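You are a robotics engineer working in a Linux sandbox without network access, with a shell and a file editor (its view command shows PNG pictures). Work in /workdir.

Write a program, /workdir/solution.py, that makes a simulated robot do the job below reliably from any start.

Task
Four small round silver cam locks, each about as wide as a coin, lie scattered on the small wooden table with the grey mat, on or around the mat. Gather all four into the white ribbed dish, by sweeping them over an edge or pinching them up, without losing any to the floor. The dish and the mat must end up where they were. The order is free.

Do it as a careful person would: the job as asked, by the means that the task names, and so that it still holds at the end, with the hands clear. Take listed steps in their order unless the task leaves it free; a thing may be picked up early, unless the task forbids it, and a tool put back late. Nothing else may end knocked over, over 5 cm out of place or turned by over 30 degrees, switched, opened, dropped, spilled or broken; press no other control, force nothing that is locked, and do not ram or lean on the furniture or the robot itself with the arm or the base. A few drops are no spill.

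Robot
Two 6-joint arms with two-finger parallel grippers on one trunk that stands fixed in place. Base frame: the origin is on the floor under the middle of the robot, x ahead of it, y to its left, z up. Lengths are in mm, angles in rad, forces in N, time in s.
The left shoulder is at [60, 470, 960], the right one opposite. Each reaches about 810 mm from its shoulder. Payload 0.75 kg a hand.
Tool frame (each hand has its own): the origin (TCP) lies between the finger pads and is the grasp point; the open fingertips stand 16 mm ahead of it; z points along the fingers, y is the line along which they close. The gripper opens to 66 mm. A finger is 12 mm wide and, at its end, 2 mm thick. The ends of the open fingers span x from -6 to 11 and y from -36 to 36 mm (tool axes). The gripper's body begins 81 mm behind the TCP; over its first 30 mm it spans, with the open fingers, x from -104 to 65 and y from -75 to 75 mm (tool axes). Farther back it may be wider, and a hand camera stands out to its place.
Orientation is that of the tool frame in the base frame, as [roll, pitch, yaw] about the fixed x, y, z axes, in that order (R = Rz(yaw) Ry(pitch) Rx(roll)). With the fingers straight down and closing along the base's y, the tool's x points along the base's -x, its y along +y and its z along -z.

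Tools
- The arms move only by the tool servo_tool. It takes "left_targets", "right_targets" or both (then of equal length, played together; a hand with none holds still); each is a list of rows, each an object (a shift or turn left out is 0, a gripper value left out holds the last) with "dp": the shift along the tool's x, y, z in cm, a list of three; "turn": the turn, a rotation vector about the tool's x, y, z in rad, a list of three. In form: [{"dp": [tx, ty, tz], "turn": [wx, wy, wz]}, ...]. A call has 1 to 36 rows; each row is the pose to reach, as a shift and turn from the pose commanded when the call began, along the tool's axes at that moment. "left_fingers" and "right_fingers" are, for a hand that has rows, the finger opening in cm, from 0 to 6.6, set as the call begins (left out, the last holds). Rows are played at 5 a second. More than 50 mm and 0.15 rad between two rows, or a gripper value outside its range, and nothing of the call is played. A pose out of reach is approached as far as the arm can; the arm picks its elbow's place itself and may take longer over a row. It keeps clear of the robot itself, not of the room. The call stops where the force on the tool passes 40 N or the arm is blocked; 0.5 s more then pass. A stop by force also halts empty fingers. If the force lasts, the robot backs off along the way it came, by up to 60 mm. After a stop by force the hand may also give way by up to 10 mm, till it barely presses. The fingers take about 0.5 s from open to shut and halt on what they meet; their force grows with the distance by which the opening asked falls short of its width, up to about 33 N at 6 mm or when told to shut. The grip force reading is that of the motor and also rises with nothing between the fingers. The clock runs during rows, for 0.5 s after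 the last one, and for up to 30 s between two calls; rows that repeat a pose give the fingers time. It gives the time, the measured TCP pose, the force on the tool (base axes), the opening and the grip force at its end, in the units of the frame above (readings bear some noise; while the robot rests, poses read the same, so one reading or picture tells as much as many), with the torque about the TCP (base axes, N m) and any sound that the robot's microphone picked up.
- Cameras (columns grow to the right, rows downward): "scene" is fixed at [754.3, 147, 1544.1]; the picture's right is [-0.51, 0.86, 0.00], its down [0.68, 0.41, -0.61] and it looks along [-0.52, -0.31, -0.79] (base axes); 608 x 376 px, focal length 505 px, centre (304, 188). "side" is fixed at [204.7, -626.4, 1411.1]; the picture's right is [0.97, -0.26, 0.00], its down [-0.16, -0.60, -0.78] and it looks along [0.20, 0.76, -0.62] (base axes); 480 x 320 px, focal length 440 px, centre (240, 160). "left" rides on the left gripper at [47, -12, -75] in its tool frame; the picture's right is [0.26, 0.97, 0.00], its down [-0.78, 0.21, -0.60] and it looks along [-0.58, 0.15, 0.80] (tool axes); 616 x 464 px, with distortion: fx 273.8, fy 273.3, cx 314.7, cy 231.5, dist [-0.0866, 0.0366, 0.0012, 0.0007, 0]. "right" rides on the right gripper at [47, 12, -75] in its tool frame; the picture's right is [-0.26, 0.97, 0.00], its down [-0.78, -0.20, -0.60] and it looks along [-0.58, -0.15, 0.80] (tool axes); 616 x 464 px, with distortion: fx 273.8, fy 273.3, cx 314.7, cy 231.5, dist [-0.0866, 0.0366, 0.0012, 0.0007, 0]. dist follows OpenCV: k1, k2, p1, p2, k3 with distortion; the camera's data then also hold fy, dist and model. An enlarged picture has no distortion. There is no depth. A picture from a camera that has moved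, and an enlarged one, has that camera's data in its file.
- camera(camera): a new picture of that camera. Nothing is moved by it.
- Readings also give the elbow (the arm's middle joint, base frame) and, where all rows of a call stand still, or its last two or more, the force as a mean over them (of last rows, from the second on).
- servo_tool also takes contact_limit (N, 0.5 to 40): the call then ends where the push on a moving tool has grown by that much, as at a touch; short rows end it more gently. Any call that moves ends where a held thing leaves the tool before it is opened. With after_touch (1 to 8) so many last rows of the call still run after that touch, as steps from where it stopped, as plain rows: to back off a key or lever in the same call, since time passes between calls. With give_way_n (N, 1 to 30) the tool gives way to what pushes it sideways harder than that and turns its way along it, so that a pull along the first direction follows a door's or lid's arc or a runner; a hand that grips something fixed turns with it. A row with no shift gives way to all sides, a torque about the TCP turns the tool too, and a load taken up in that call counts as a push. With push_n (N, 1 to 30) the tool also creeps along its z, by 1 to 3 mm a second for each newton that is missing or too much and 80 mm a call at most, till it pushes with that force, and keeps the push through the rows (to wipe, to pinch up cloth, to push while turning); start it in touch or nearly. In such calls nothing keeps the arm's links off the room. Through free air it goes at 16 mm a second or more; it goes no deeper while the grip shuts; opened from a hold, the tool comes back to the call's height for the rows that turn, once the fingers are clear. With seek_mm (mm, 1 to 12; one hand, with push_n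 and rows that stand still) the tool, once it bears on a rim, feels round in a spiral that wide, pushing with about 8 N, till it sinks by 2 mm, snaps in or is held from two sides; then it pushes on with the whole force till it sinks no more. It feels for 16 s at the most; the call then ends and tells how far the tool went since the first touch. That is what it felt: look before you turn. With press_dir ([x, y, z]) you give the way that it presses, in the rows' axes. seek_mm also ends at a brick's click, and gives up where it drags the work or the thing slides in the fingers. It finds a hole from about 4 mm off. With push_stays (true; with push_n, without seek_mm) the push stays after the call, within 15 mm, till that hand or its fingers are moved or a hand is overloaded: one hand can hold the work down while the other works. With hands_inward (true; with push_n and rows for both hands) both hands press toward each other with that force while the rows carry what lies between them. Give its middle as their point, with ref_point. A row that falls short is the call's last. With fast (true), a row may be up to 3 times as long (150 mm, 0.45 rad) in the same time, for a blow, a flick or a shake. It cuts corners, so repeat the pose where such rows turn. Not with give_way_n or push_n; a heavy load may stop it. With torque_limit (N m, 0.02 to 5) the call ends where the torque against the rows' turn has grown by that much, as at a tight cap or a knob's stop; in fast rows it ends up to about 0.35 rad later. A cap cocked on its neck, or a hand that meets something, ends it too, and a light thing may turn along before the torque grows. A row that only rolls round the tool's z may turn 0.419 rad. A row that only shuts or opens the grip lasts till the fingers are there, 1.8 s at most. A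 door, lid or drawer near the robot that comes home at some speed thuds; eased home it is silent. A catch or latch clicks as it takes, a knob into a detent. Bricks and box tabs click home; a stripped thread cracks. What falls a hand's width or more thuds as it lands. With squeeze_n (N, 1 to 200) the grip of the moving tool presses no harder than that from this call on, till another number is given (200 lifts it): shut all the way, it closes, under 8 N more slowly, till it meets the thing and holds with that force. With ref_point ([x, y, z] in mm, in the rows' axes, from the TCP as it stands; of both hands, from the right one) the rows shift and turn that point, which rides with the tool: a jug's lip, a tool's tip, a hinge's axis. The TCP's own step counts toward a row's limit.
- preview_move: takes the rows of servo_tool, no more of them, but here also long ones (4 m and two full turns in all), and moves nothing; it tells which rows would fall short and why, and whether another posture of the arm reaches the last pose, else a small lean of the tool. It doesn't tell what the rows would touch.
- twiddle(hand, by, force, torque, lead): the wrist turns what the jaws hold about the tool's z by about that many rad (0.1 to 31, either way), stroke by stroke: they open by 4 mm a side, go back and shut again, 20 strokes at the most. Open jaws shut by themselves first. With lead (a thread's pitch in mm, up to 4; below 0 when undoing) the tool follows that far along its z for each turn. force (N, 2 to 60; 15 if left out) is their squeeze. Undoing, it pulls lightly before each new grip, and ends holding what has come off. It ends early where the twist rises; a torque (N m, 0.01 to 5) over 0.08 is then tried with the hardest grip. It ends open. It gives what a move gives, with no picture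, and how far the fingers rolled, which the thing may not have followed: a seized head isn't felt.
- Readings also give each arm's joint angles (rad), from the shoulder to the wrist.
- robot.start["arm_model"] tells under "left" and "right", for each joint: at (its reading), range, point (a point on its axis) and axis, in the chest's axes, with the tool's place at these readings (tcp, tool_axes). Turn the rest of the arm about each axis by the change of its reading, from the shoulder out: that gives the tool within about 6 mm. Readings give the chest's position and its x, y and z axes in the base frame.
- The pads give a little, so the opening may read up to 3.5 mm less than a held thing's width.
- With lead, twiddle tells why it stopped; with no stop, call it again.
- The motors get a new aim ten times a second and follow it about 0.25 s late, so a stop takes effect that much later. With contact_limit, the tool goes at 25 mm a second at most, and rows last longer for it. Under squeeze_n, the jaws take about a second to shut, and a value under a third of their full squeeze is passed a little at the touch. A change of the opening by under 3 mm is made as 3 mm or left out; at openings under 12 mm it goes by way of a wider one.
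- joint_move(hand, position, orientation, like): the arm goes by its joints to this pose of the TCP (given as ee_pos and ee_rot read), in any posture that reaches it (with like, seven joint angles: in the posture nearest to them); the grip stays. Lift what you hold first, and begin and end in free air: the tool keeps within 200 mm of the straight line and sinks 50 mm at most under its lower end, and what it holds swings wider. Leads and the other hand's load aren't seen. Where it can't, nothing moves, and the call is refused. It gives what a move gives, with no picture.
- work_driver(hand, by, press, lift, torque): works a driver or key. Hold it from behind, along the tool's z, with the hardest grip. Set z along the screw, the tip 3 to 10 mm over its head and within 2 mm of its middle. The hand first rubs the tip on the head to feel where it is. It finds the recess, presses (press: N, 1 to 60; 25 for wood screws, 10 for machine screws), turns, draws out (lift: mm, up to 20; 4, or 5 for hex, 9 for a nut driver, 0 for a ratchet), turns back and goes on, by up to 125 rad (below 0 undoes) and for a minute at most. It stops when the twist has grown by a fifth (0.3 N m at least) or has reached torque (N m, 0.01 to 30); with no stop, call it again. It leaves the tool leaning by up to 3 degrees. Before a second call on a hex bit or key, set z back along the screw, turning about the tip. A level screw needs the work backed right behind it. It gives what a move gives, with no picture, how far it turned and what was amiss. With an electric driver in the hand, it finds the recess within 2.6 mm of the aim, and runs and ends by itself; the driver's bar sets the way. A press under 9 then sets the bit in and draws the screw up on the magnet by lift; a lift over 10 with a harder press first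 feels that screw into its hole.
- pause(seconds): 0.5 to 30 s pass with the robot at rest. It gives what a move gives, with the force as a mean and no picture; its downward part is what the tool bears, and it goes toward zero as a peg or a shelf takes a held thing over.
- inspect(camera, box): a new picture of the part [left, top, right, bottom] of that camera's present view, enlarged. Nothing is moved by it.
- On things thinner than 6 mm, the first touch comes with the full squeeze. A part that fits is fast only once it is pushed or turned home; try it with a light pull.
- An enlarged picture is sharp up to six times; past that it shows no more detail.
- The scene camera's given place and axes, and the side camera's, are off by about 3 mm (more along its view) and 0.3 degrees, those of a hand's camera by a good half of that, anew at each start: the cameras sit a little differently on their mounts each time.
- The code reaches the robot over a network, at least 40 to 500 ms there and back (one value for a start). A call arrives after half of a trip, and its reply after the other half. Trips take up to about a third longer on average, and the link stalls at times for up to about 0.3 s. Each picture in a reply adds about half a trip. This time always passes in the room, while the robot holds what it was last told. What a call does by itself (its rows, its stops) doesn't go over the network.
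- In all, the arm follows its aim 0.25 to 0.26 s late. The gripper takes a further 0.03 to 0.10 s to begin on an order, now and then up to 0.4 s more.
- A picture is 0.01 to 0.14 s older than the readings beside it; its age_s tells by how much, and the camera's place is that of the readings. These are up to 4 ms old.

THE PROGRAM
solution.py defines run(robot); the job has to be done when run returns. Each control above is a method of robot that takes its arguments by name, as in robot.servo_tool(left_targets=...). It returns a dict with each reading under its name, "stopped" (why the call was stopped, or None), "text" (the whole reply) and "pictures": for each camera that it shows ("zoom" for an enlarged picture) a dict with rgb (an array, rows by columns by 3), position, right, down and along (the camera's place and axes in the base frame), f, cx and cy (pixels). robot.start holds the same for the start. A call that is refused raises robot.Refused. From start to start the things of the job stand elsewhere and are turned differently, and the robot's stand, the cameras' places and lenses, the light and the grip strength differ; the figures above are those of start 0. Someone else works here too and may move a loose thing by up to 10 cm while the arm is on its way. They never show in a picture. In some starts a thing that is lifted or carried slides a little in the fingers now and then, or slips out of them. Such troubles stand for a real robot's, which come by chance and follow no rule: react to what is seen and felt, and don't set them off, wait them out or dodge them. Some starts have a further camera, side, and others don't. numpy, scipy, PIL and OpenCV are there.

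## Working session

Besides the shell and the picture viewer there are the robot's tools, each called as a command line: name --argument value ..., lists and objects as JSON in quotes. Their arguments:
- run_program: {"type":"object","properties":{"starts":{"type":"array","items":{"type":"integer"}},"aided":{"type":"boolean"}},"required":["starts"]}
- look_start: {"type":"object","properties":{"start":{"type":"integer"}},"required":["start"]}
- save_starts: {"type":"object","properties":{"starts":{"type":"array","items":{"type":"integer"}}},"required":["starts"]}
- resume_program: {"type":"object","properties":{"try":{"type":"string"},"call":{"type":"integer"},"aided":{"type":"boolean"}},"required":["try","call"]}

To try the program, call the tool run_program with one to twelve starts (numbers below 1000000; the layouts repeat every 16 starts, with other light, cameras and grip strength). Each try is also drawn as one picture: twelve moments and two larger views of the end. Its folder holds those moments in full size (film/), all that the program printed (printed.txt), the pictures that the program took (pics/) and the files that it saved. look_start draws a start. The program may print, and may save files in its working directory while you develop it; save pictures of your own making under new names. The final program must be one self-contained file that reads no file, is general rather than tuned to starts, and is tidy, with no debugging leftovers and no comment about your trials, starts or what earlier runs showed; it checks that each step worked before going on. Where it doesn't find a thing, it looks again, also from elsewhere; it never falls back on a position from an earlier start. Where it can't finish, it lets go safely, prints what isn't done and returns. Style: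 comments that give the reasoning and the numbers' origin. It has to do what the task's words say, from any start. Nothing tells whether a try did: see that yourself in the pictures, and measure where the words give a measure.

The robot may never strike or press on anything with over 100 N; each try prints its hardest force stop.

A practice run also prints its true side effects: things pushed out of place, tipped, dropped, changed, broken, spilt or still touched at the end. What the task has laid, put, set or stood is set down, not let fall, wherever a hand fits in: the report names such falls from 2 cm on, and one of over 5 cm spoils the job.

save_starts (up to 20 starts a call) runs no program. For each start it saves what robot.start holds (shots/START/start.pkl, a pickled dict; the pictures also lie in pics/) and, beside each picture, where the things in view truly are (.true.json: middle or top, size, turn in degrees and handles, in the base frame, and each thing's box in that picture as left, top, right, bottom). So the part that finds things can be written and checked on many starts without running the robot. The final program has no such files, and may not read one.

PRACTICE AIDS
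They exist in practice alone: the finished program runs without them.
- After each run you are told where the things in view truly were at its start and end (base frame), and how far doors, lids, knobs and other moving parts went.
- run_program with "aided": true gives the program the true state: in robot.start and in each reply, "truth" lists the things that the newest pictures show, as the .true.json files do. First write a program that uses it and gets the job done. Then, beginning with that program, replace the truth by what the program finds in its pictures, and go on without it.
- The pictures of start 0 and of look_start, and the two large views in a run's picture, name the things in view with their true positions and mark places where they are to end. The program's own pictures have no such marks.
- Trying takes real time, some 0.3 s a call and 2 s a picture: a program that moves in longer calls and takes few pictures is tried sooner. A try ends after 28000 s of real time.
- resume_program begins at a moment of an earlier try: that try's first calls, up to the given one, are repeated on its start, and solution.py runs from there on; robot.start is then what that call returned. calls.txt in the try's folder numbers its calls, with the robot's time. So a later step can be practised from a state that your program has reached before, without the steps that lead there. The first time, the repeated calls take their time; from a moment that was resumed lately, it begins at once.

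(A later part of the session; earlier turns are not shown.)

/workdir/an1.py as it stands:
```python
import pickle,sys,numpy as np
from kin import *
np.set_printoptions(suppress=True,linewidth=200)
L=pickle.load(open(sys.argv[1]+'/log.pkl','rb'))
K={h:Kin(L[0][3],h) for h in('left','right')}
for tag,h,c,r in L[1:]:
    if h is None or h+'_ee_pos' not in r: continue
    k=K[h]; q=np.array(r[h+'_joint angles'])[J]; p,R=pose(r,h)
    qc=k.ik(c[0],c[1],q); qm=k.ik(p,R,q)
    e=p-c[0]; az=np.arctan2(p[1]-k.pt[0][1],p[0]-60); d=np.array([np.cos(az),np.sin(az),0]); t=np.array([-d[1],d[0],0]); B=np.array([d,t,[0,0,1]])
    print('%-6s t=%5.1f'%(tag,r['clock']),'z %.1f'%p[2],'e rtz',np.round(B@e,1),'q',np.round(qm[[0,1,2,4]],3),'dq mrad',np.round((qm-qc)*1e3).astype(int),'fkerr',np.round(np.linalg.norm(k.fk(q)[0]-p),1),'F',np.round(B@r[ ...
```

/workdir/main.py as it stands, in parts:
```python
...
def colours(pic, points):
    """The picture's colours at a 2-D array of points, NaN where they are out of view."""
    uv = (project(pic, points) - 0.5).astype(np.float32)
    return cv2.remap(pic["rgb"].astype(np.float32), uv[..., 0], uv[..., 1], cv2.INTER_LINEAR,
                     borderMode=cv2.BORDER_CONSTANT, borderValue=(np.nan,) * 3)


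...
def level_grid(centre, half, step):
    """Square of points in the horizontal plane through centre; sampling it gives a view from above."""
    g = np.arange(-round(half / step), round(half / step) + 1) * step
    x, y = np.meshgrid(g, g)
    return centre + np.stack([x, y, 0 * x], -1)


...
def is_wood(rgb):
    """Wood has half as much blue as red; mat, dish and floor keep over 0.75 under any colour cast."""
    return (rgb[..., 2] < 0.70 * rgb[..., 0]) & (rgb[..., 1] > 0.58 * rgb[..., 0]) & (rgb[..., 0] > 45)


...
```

View /workdir/start0/pics/000_scene.png

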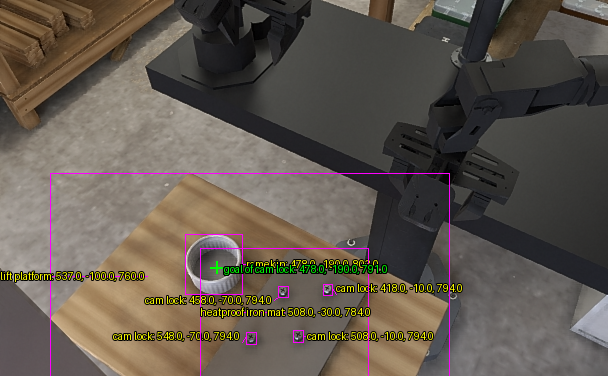

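View /workdir/runs/004_start17/film.png

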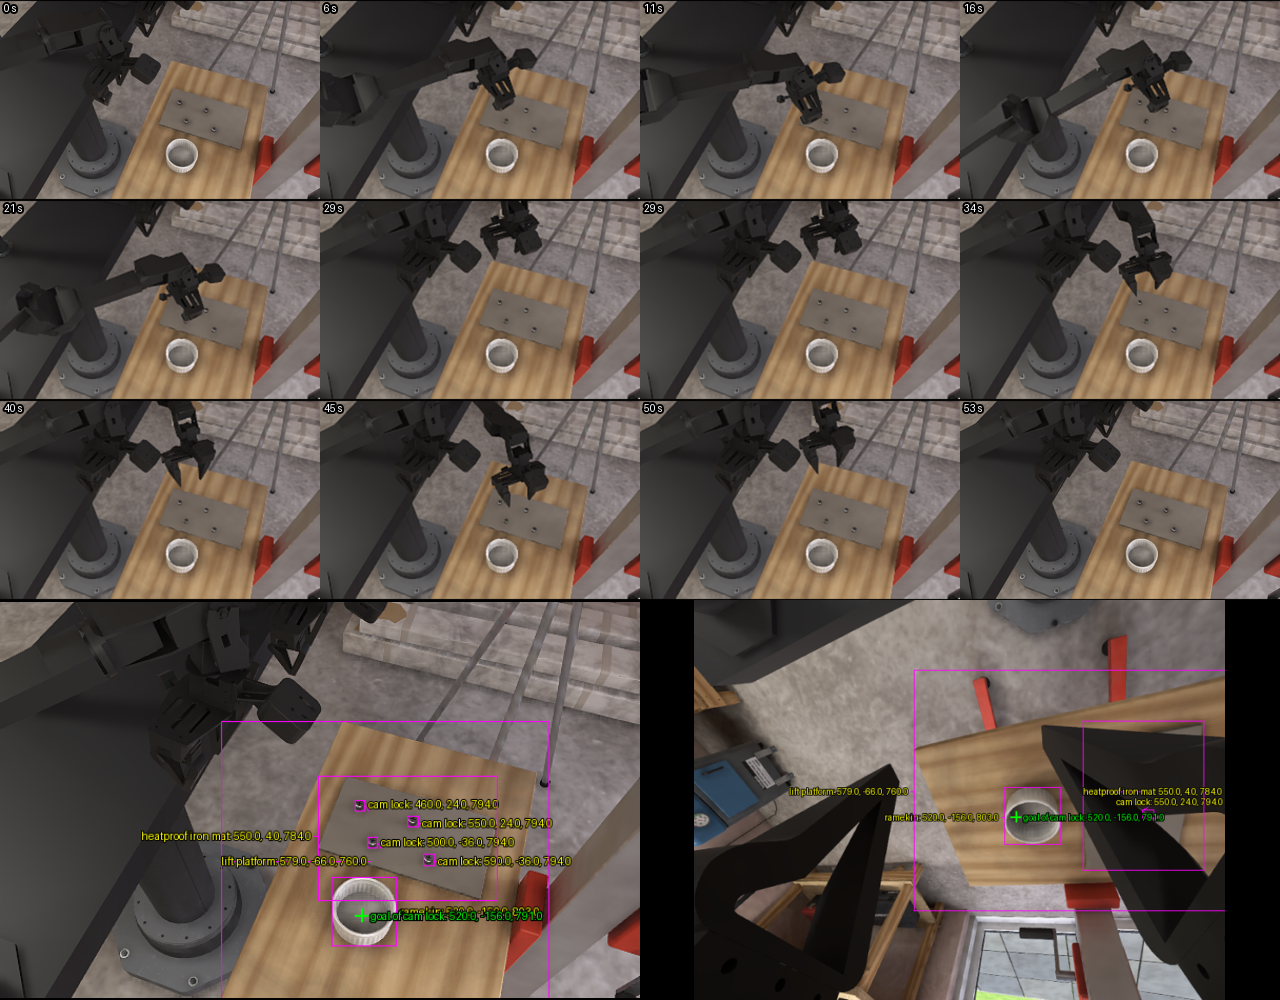

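```bash
cd /workdir && cat runs/004_start17/solution.py && python3 an1.py runs/004_start17 && python3 - <<'E'
import pickle,json
r=pickle.load(open('shots/0/start.pkl','rb'))
print(json.dumps(r['arm_model'],default=lambda x:x.tolist()))
print([k for k in r])
for k,p in r['pictures'].items(): print(k,{a:(b if a!='rgb' else b.shape) for a,b in p.items()})
E
cat shots/0/pics/000_scene.true.json
```

```text
import numpy as np, pickle, time
from scipy.spatial.transform import Rotation as Rot
LOG=[]
def pose(r,h): return np.array(r[h+'_ee_pos']), Rot.from_euler('xyz',r[h+'_ee_rot']).as_matrix()
def orient(az,tilt):
    d=np.array([np.cos(az),np.sin(az),0]); up=np.array([0,0,1.])
    z=np.sin(tilt)*d-np.cos(tilt)*up; y=np.cross(up,d); x=np.cross(y,z)
    return np.column_stack([x,y,z])
def run(robot):
    cmd={h:pose(robot.start,h) for h in('left','right')}
    home=dict(cmd)
    LOG.append(('start',None,None,robot.start))
    def rows_to(h,p,R,step=25):
        p0,R0=cmd[h]
        dp=R0.T@(np.array(p)-p0); w=Rot.from_matrix(R0.T@R).as_rotvec()
        n=int(max(1,np.ceil(np.linalg.norm(dp)/step),np.ceil(np.linalg.norm(w)/0.1)))
        return [{'dp':list(dp*k/n/10),'turn':list(w*k/n)} for k in range(1,n+1)]
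    def move(tag,h,p,R,fing=None,step=25,hold=0,**kw):
        rows=rows_to(h,p,R,step)
        rows+=rows[-1:]*hold
        a={h+'_targets':rows}
        if fing is not None: a[h+'_fingers']=fing
        r=robot.servo_tool(**a,**kw)
        cmd[h]=(np.array(p,float),R)
        LOG.append((tag,h,cmd[h],r))
        if r['stopped']: print(tag,r['text']); cmd[h]=pose(r,h)
        return r
    def pic(h):
        LOG.append(('pic',h,cmd[h],robot.camera(camera=h)))
    T=robot.start['truth']
    locks=np.array(sorted([o['centre'] for o in T if o['name']=='cam lock']))
    up=np.array([0,0,1.]); C=locks.mean(0)
    for h,S in(('right',np.array([60,-470.,0])),('left',np.array([60,470.,0]))):
        v=C-S; az=np.arctan2(v[1],v[0]); rad=np.hypot(*v[:2])
        d=np.array([np.cos(az),np.sin(az),0]); t=np.array([-d[1],d[0],0])
        for (dr,dt,z,tilt) in((-90,0,980,0),(-70,0,930,10),(-50,20,900,20),(-50,-20,900,20),(-40,0,880,30),(-90,0,880,20),(-60,0,920,25)):
            r=min(rad+dr,585+200*np.sin(np.radians(tilt))-(z-880)*.2)
            P=S+r*d+dt*t+z*up; v=P-S
            move('go',h,P,orient(np.arctan2(v[1],v[0]),np.radians(tilt)),fing=6.6,hold=2); pic(h)
        R=orient(az,np.radians(20))
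        for r in (640,655,665,670,674,670,665,655,640):
            P=S+r*d+up*880
            if r==674: print(robot.preview_move(**{h+'_targets':rows_to(h,P+20*d,R)})['text'])
            move('r%d'%r,h,P,R)
        move('up',h,P+80*up-50*d,R)
        move('home',h,*home[h])
    pickle.dump(LOG,open('log.pkl','wb'))
go     t=  2.6 z 980.7 e rtz [-1.9  1.5  0.7] q [0.787 0.955 0.291 1.899] dq mrad [  3 -90 177  -1 -85   3] fkerr 0.3 F [-14.4   1.   -1.3] 
go     t=  3.8 z 960.2 e rtz [-14.9   1.2  30.2] q [0.786 0.969 0.334 1.83 ] dq mrad [   2  195 -482    1  453    3] fkerr 0.4 F [19.6 -0.2  1.7] 
go     t=  5.5 z 921.5 e rtz [-20.1  -1.   21.5] q [0.813 0.779 0.837 1.354] dq mrad [  -4   49 -193    8  320    0] fkerr 0.2 F [34.1 -1.2  3.5] 
go     t=  7.3 z 919.9 e rtz [-21.2   2.2  19.9] q [0.754 0.776 0.848 1.348] dq mrad [   3   46 -182    2  314   -3] fkerr 0.4 F [10.7 -0.  -4.6] 
go     t=  9.0 z 898.4 e rtz [-24.2  -1.1  18.4] q [0.782 0.675 1.134 0.99 ] dq mrad [  -3   -7 -104    3  291   -3] fkerr 0.3 F [27.4 -0.7 -1. ] 
go     t= 10.9 z 909.9 e rtz [-21.3   0.5  29.9] q [0.783 0.596 1.205 1.16 ] dq mrad [  -1   -3 -130    6  301   -3] fkerr 0.5 F [23.8 -0.1 -2.3] 
go     t= 12.7 z 963.0 e rtz [-19.3   0.1  43. ] q [0.783 0.609 1.021 1.22 ] dq mrad [  -1   -2 -176    4  321   -2] fkerr 0.4 F [-26.7  -1.   -5.7] 
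r640   t= 14.2 z 917.8 e rtz [-25.1  -0.5  37.8] q [0.783 0.917 0.594 1.424] dq mrad [  -1    8 -167    2  300   -3] fkerr 1.0 F [-31.2  -0.7  -5.8] 
r655   t= 15.1 z 914.4 e rtz [-28.6  -0.6  34.4] q [0.783 1.085 0.274 1.58 ] dq mrad [  -1   65 -271    0  353   -2] fkerr 0.4 F [-14.9   0.5  -1. ] 
r665   t= 16.0 z 916.2 e rtz [-37.4  -0.4  36.2] q [0.784 1.102 0.236 1.597] dq mrad [  -1 -173  199    0  115   -2] fkerr 0.8 F [-1.1 -0.5  3.2] 
r670   t= 16.9 z 916.0 e rtz [-42.4  -0.3  36. ] q [0.784 1.099 0.243 1.592] dq mrad [  0 -83  16   0 209  -2] fkerr 0.5 F [-2.6 -0.6  3.5] 
r674   t= 18.1 z 910.0 e rtz [-46.4  -0.1  30. ] q [0.784 1.126 0.208 1.61 ] dq mrad [  0 -67  -1   1 218  -2] fkerr 0.5 F [1.6 0.4 2.7] 
r670   t= 19.0 z 886.2 e rtz [-48.5  -0.    6.2] q [0.784 1.076 0.382 1.527] dq mrad [  0 -24 -11   0 226  -1] fkerr 0.9 F [32.6 -0.5 -0.2] 
r665   t= 19.9 z 891.8 e rtz [-47.5  -0.1  11.8] q [0.784 0.999 0.517 1.457] dq mrad [   0 -200  327    0   53   -1] fkerr 0.3 F [39.3 -0.2  1.5] 
r655   t= 21.3 z 877.2 e rtz [-49.2   0.2  -2.8] q [0.784 0.944 0.668 1.387] dq mrad [  0 -76 123   2 160  -2] fkerr 0.6 F [37.8  0.5 -0.4] 
r640   t= 22.2 z 880.9 e rtz [-48.3   0.5   0.9] q [0.784 0.854 0.829 1.316] dq mrad [  0 -55  69   2 193  -1] fkerr 0.6 F [34.4 -0.1 -0.3] 
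up     t= 23.6 z 970.1 e rtz [-29.1   0.2  10.1] q [0.784 0.659 0.889 1.443] dq mrad [   0   40 -136    2  294   -2] fkerr 0.3 F [28.4  0.2  2.5] 
home   t= 26.1 z 1059.7 e rtz [-16.7   0.6  46.5] q [0.893 0.317 1.155 1.861] dq mrad [  -4   73 -250   11  359  -10] fkerr 0.4 F [22.4 -1.7  6.8] 
go     t= 28.8 z 982.9 e rtz [-1.4 -1.5  2.9] q [0.798 0.955 0.284 1.9  ] dq mrad [ 1 -9  6  4 -1  4] fkerr 0.3 F [-14.5  -0.6  -2.6] 
go     t= 30.8 z 912.1 e rtz [ -1.5  -1.3 -17.9] q [0.799 0.856 0.72  1.424] dq mrad [ 1 31 -2  2  3 -3] fkerr 0.5 F [19.5 -0.2 -1.7] 
go     t= 32.5 z 882.1 e rtz [ -1.6  -0.8 -17.9] q [0.765 0.802 0.95  1.075] dq mrad [  0  34 -11   4   9  -2] fkerr 0.8 F [31.3 -1.  -0.5] 
go     t= 34.2 z 882.0 e rtz [ -2.1   2.1 -18. ] q [0.825 0.799 0.954 1.073] dq mrad [-5 32 -6  5  7 -5] fkerr 0.4 F [26.4  0.2 -0.2] 
go     t= 36.0 z 861.8 e rtz [ -3.3  -2.1 -18.2] q [0.8   0.741 1.18  0.732] dq mrad [ 3 29 -2  0  7  2] fkerr 1.0 F [25.  -0.5 -3.3] 
go     t= 37.9 z 865.3 e rtz [ -1.1  -1.7 -14.7] q [0.8   0.656 1.28  0.881] dq mrad [ 3 28 -4 -1 -1  3] fkerr 0.6 F [22.3 -0.1 -4.9] 
go     t= 39.9 z 909.8 e rtz [ -2.6  -1.1 -10.2] q [0.799 0.655 1.148 0.922] dq mrad [ 2 11  9  1 -1 -3] fkerr 0.9 F [-13.1  -0.8  -5.6] 
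r640   t= 41.4 z 881.8 e rtz [-0.7 -1.3  1.8] q [0.799 0.903 0.766 1.124] dq mrad [ 2 -5  4  1  1 -4] fkerr 0.4 F [-29.6   0.2  -3. ] 
r655   t= 42.3 z 881.8 e rtz [-0.4 -1.1  1.8] q [0.799 1.019 0.542 1.235] dq mrad [ 1  0 -6  1  8 -4] fkerr 0.5 F [-31.9   0.6  -3.2] 
r665   t= 43.1 z 881.6 e rtz [-2.2 -1.   1.6] q [0.798 1.136 0.312 1.348] dq mrad [   1 -101  198    3  -95   -7] fkerr 0.2 F [-12.    0.2   1.6] 
r670   t= 44.0 z 881.5 e rtz [-7.1 -1.   1.5] q [0.798 1.139 0.304 1.352] dq mrad [ 1 -8  7  3  3 -7] fkerr 0.0 F [-9.3 -0.2  1.1] 
r674   t= 45.1 z 882.0 e rtz [-10.2  -1.2   2. ] q [0.798 1.162 0.257 1.374] dq mrad [  1  -1 -12   3  12  -7] fkerr 0.4 F [-14.1  -0.2   0.5] 
r670   t= 46.2 z 857.3 e rtz [-13.   -1.3 -22.7] q [0.799 1.115 0.426 1.288] dq mrad [   1 -170  407    1 -201   -6] fkerr 0.4 F [34.3  0.3 -1.8] 
r665   t= 47.0 z 858.1 e rtz [-13.1  -1.1 -21.9] q [0.798 1.057 0.538 1.234] dq mrad [   1 -237  541    2 -267   -5] fkerr 0.5 F [36.8  0.4 -1.5] 
r655   t= 47.9 z 858.9 e rtz [-12.7  -0.9 -21.1] q [0.798 0.978 0.691 1.16 ] dq mrad [  1 -41 143   1 -67  -4] fkerr 0.1 F [35.3 -0.2 -0.3] 
r640   t= 48.8 z 860.5 e rtz [-11.4  -0.9 -19.5] q [0.798 0.893 0.85  1.083] dq mrad [  1 -16  89   2 -40  -6] fkerr 0.1 F [32.2 -0.1 -1.8] 
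up     t= 50.3 z 945.3 e rtz [ -8.3  -1.2 -14.7] q [0.798 0.606 1.093 1.116] dq mrad [  1 -13  67   2 -33  -5] fkerr 0.3 F [24.1 -0.3  0.8] 
home   t= 52.8 z 1003.4 e rtz [-7.3 -0.6 -8.7] q [0.921 0.328 1.316 1.525] dq mrad [  5 -15  53  -8 -24   3] fkerr 0.5 F [19.7  0.6  3.1] 
{"left": {"at": [0.92694, 0.39671, 0.00017, 1.18141, 0.00087, 1.57848, 0.92398], "range": [[-3.05433, 3.05433], [-1.81514, 1.22173], [0.0, 0.0], [0.03491, 3.10669], [-3.05433, 3.05433], [-1.8326, 2.19911], [-3.05433, 3.05433]], "point": [[60.0, 470.0, -48.1], [60.0, 470.0, 0.0], [60.0, 470.0, 0.0], [162.6, 333.4, 253.7], [282.6, 173.4, 252.2], [342.6, 93.4, 251.5], [341.6, 94.6, 146.7]], "axis": [[0.0, 0.0, -1.0], [0.7998, 0.6003, 0.0], [0.0, 0.0, 0.0], [0.7998, 0.6003, 0.0], [-0.6002, 0.7998, 0.0074], [0.7998, 0.6003, -0.0009], [0.0098, -0.0115, 0.9999]], "slides": [false, false, false, false, false, false, false], "tcp": [340.8, 95.7, 51.8], "tool_axes": [[-1.0, 0.0021, 0.009], [0.0022, 0.9999, 0.0115], [-0.009, 0.0115, -0.9999]]}, "right": {"at": [0.86115, 0.03176, 0.0, 1.32505, 0.00157, 1.79525, 0.8601], "range": [[-3.05433, 3.05433], [-1.81514, 1.22173], [0.0, 0.0], [0.03491, 3.10669], [-3.05433, 3.05433], [-1.8326, 2.19911], [-3.05433, 3.05433]], "point": [[60.0, -470.0, -48.0], [60.0, -470.0, 0.0], [60.0, -470.0, 0.0], [105.0, -417.6, 298.0], [232.3, -269.4, 340.4], [296.0, -195.2, 361.7], [295.1, -196.0, 256.9]], "axis": [[0.0, 0.0, 1.0], [-0.7586, 0.6515, 0.0], [0.0, 0.0, 0.0], [-0.7586, 0.6515, 0.0], [0.6367, 0.7413, 0.2123], [-0.7588, 0.6513, 0.0016], [-0.0081, -0.007, -0.9999]], "slides": [false, false, false, false, false, false, false], "tcp": [294.5, -196.6, 161.9], "tool_axes": [[-1.0, -0.0007, 0.0073], [-0.0007, 1.0, -0.007], [-0.0073, -0.007, -0.9999]]}}
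['stopped', 'text', 'clock', 'left_ee_pos', 'left_ee_rot', 'left_force', 'left_ft_torque', 'left_width', 'left_grip_force', 'left_joint angles', 'left_elbow', 'right_ee_pos', 'right_ee_rot', 'right_force', 'right_ft_torque', 'right_width', 'right_grip_force', 'right_joint angles', 'right_elbow', 'chest position', 'chest axes', 'pictures', 'arm_model']
scene {'position': array([ 754.3,  147. , 1544.1]), 'right': array([-0.5137,  0.858 ,  0.    ]), 'down': array([ 0.68  ,  0.4071, -0.6099]), 'along': array([-0.5232, -0.3133, -0.7925]), 'f': 504.8, 'cx': 304.0, 'cy': 188.0, 'age_s': 0.05, 'rgb': (376, 608, 3)}
right {'position': array([ 248.7, -183.3, 1198.3]), 'right': array([ 0.2549,  0.9669, -0.0072]), 'down': array([ 0.7799, -0.2011,  0.5928]), 'along': array([ 0.5717, -0.1568, -0.8053]), 'f': 273.8, 'cx': 314.7, 'cy': 231.5, 'fy': 273.3, 'dist': array([-0.0866,  0.0366,  0.0012,  0.0007,  0.    ]), 'model': 'radial', 'age_s': 0.047, 'rgb': (464, 616, 3)}
left {'position': array([ 294.6,   83.1, 1087.2]), 'right': array([-0.2541,  0.967 ,  0.0143]), 'down': array([0.781 , 0.1964, 0.5928]), 'along': array([ 0.5704,  0.1617, -0.8052]), 'f': 273.8, 'cx': 314.7, 'cy': 231.5, 'fy': 273.3, 'dist': array([-0.0866,  0.0366,  0.0012,  0.0007,  0.    ]), 'model': 'radial', 'age_s': 0.033, 'rgb': (464, 616, 3)}
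side {'position': array([ 204.7, -626.4, 1411.1]), 'right': array([ 0.9658, -0.2593,  0.    ]), 'down': array([-0.1608, -0.5989, -0.7845]), 'along': array([ 0.2034,  0.7577, -0.6201]), 'f': 439.6, 'cx': 240.0, 'cy': 160.0, 'age_s': 0.082, 'rgb': (320, 480, 3)}
{"time_s": 0.0, "things": [{"name": "cam lock", "centre": [548.0, -70.0, 794.0], "size": [15.0, 15.0, 12.0], "yaw": -90.0, "tilt": 0, "foot_top_z": [788.0, 800.0], "box": [246, 332, 256, 344]}, {"name": "ramekin", "centre": [478.0, -190.0, 803.0], "size": [90.0, 88.0, 46.0], "yaw": 0.0, "tilt": 0, "foot_top_z": [780.0, 826.0], "box": [185, 234, 242, 294]}, {"name": "cam lock", "centre": [508.0, -10.0, 794.0], "size": [15.0, 15.0, 12.0], "yaw": -90.0, "tilt": 0, "foot_top_z": [788.0, 800.0], "box": [293, 330, 303, 342]}, {"name": "cam lock", "centre": [458.0, -70.0, 794.0], "size": [15.0, 15.0, 12.0], "yaw": -90.0, "tilt": 0, "foot_top_z": [788.0, 800.0], "box": [278, 286, 288, 297]}, {"name": "cam lock", "centre": [418.0, -10.0, 794.0], "size": [15.0, 15.0, 12.0], "yaw": -90.0, "tilt": 0, "foot_top_z": [788.0, 800.0], "box": [323, 284, 332, 295]}, {"name": "heatproof iron mat", "centre": [508.0, -30.0, 784.0], "size": [150.0, 260.0, 8.0], "yaw": -90.0, "tilt": 0, "foot_top_z": [780.0, 788.0], "box": [200, 248, 368, 376]}, {"name": "lift platform", "centre": [537.0, -100.0, 760.0], "moves": "slides", "axis": [0.0, 0.0, 1.0], "now": -0.0, "shut_open": [0.0, 500.0], "box": [50, 173, 449, 376]}]}
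```

```bash
cd /workdir && python3 - <<'E'
import pickle,json,numpy as np
for run in ('002_start13','003_start13','005_start2'):
  L=pickle.load(open(f'runs/{run}/log.pkl','rb'))
  for e in L:
    r=e[-1]
    if isinstance(r,dict) and 'zoom' in r.get('pictures',{}):
        p=r['pictures']['zoom']; print(run,p['rgb'].shape,p['f'],p['cx'],p['cy'],p['along'],[k for k in p], r['text'][:200])
for s in range(16):
    T=json.load(open(f'shots/{s}/pics/000_scene.true.json'))['things']
    r=pickle.load(open(f'shots/{s}/start.pkl','rb'))
    D=np.array([o['centre'] for o in T if o['name']=='ramekin'][0]); M=D+[30,160,0]
    L=M+np.array([[-90,20,0],[-50,-40,0],[0,20,0],[40,-40,0],[-30,-160,0]])
    print(s,M[:2],'R',np.round(np.hypot(L[:,0]-60,L[:,1]+470)),'L',np.round(np.hypot(L[:,0]-60,L[:,1]-470)),r['left_ee_pos'],r['right_ee_pos'],r['pictures']['scene']['position'])
E
cat runs/005_start2/calls.txt | head -20
```

```text
002_start13 (376, 608, 3) 2477.5 -187.3 -120.3 [-0.4784  0.49   -0.7287] ['position', 'right', 'down', 'along', 'f', 'cx', 'cy', 'age_s', 'rgb'] 5.01 times; it has an f, cx and cy of its own
002_start13 (376, 608, 3) 2477.5 253.9 -401.1 [-0.4784  0.49   -0.7287] ['position', 'right', 'down', 'along', 'f', 'cx', 'cy', 'age_s', 'rgb'] 5.01 times; it has an f, cx and cy of its own
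002_start13 (320, 480, 3) 1563.0 456.9 -206.2 [-0.0954 -0.2557 -0.962 ] ['position', 'right', 'down', 'along', 'f', 'cx', 'cy', 'age_s', 'rgb'] 3.56 times; it has an f, cx and cy of its own
002_start13 (376, 608, 3) 1238.8 156.1 180.5 [-0.4784  0.49   -0.7287] ['position', 'right', 'down', 'along', 'f', 'cx', 'cy', 'age_s', 'rgb'] 2.51 times; it has an f, cx and cy of its own
002_start13 (320, 480, 3) 937.8 357.3 44.8 [-0.0954 -0.2557 -0.962 ] ['position', 'right', 'down', 'along', 'f', 'cx', 'cy', 'age_s', 'rgb'] 2.13 times; it has an f, cx and cy of its own
002_start13 (462, 616, 3) 613.5 307.6 305.3 [ 0.6945  0.5483 -0.4659] ['position', 'right', 'down', 'along', 'f', 'cx', 'cy', 'age_s', 'rgb'] 2.24 times; it has an f, cx and cy of its own
002_start13 (376, 608, 3) 2064.6 82.6 -25.1 [-0.4784  0.49   -0.7287] ['position', 'right', 'down', 'along', 'f', 'cx', 'cy', 'age_s', 'rgb'] 4.18 times; it has an f, cx and cy of its own
002_start13 (320, 480, 3) 1563.0 410.7 -64.0 [-0.0954 -0.2557 -0.962 ] ['position', 'right', 'down', 'along', 'f', 'cx', 'cy', 'age_s', 'rgb'] 3.56 times; it has an f, cx and cy of its own
005_start2 (376, 608, 3) 2088.3 41.2 335.6 [-0.0053  0.7783 -0.6279] ['position', 'right', 'down', 'along', 'f', 'cx', 'cy', 'age_s', 'rgb'] 4.04 times; it has an f, cx and cy of its own
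005_start2 (376, 608, 3) 2088.3 41.2 335.6 [-0.0053  0.7783 -0.6279] ['position', 'right', 'down', 'along', 'f', 'cx', 'cy', 'age_s', 'rgb'] 4.04 times; it has an f, cx and cy of its own
005_start2 (376, 608, 3) 2088.3 41.2 335.6 [-0.0053  0.7783 -0.6279] ['position', 'right', 'down', 'along', 'f', 'cx', 'cy', 'age_s', 'rgb'] 4.04 times; it has an f, cx and cy of its own
005_start2 (462, 616, 3) 822.5 291.5 344.6 [ 0.0091 -0.9581 -0.2863] ['position', 'right', 'down', 'along', 'f', 'cx', 'cy', 'age_s', 'rgb'] 3.00 times; it has an f, cx and cy of its own
005_start2 (376, 608, 3) 2088.3 41.2 335.6 [-0.0053  0.7783 -0.6279] ['position', 'right', 'down', 'along', 'f', 'cx', 'cy', 'age_s', 'rgb'] 4.04 times; it has an f, cx and cy of its own
005_start2 (376, 608, 3) 1121.6 156.3 325.9 [-0.0053  0.7783 -0.6279] ['position', 'right', 'down', 'along', 'f', 'cx', 'cy', 'age_s', 'rgb'] 2.17 times; it has an f, cx and cy of its own
0 [508. -30.] R [583. 564. 642. 631. 503.] L [599. 671. 657. 728. 781.] [340.7, 95.8, 1011.7] [294.7, -196.8, 1122.0] [ 754.3  147.  1544.1]
1 [550.   4.] R [636. 618. 696. 685. 557.] L [599. 671. 663. 733. 777.] [265.3, 118.1, 1093.1] [315.2, -161.4, 1044.1] [ 527.8  493.  1445.8]
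2 [500. -26.] R [581. 562. 639. 627. 499.] L [591. 663. 648. 720. 774.] [336.2, 112.0, 1042.8] [313.7, -164.4, 1047.5] [ 370.1 -655.6 1394.2]
3 [550.  50.] R [672. 651. 729. 715. 584.] L [566. 637. 633. 702. 740.] [310.9, 169.8, 1106.8] [267.9, -110.5, 1087.3] [ 855.3  102.6 1533.5]
4 [519. -30.] R [590. 572. 650. 640. 512.] L [605. 677. 664. 735. 787.] [346.7, 71.7, 1011.3] [302.8, -184.3, 1120.6] [ 726.8 -483.6 1453.6]
5 [600. 149.] R [782. 759. 837. 820. 686.] L [541. 609. 618. 683. 701.] [288.4, 207.0, 1124.3] [284.3, -57.3, 1049.2] [ 895.2  311.8 1482.5]
6 [538.  20.] R [641. 621. 699. 686. 556.] L [579. 651. 643. 713. 757.] [268.8, 109.4, 1087.5] [317.9, -157.4, 1073.5] [ 816.  -451.  1375.3]
7 [570.  20.] R [661. 644. 721. 711. 582.] L [601. 672. 667. 737. 776.] [322.8, 146.5, 1063.8] [270.7, -102.8, 1060.5] [ 788.1  480.9 1353.7]
8 [600. 145.] R [778. 755. 834. 817. 683.] L [544. 611. 620. 685. 704.] [357.7, 217.3, 1048.2] [287.0, -42.3, 1051.2] [ 851.9 -276.2 1447.2]
9 [500. -35.] R [574. 555. 633. 622. 494.] L [598. 670. 655. 726. 781.] [348.5, 60.8, 1011.7] [293.5, -198.1, 1122.6] [ 682.6  189.8 1544.9]
10 [543.  20.] R [644. 624. 702. 690. 560.] L [583. 654. 647. 717. 760.] [279.0, 80.2, 1059.3] [311.1, -169.8, 1048.3] [ 959.9  157.3 1358.7]
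11 [550.  -8.] R [626. 610. 687. 677. 550.] L [608. 680. 671. 741. 787.] [278.0, 83.2, 1049.8] [304.2, -181.4, 1091.1] [ 727.5  425.3 1382.1]
12 [550.  61.] R [681. 659. 737. 722. 591.] L [558. 629. 626. 695. 732.] [326.8, 137.2, 1061.5] [341.4, -94.4, 1032.1] [ 724.   432.4 1439.8]
13 [550.  64.] R [683. 662. 740. 725. 593.] L [556. 627. 624. 693. 729.] [325.0, 141.5, 1060.0] [341.3, -92.6, 1012.2] [ 770.7 -374.4 1456.2]
14 [521. -30.] R [591. 574. 651. 641. 514.] L [607. 679. 666. 737. 788.] [344.0, 84.7, 1039.8] [299.8, -189.0, 1125.5] [ 808.7 -468.6 1397.4]
15 [600. 152.] R [784. 761. 839. 822. 688.] L [540. 607. 617. 682. 699.] [350.7, 229.2, 1076.0] [342.0, -92.5, 1042.5] [ 819.4  405.  1491.1]
1 2.4 s servo_tool
2 7.1 s servo_tool
3 8.9 s servo_tool
4 8.9 s inspect
5 9.0 s camera
6 10.4 s servo_tool
7 10.5 s inspect
8 10.6 s camera
9 12.4 s servo_tool
10 12.4 s inspect
11 12.5 s camera
12 12.6 s inspect
13 16.8 s servo_tool
14 16.9 s inspect
15 16.9 s inspect
```

```bash
cd /workdir && cat > t3.py <<'E'
import pickle,glob,json,time,sys
from main import *
from PIL import Image
cam=sys.argv[1]; ims=[]
for s in sorted(int(d.split('/')[1]) for d in glob.glob('shots/*'))[:int(sys.argv[3])][int(sys.argv[2]):]:
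    r=pickle.load(open(f'shots/{s}/start.pkl','rb'))
    T=json.load(open(f'shots/{s}/pics/000_scene.true.json'))['things']; D=np.array([o['centre'] for o in T if o['name']=='ramekin'][0]); D[2]=780
    g=level_grid(D,450,4); c=colours(r['pictures'][cam],g); w=is_wood(c)
    im=np.nan_to_num(c).astype(np.uint8); im2=im.copy(); im2[w]=(255,255,0)
    ims.append(np.hstack([im,im2])[::-1])
n=3; rows=[np.hstack(ims[i:i+n]) for i in range(0,len(ims)-n+1,n)]
Image.fromarray(np.vstack(rows)).save('v/wood.png')
E
python3 t3.py scene 0 15
```

```text
(no output)
```

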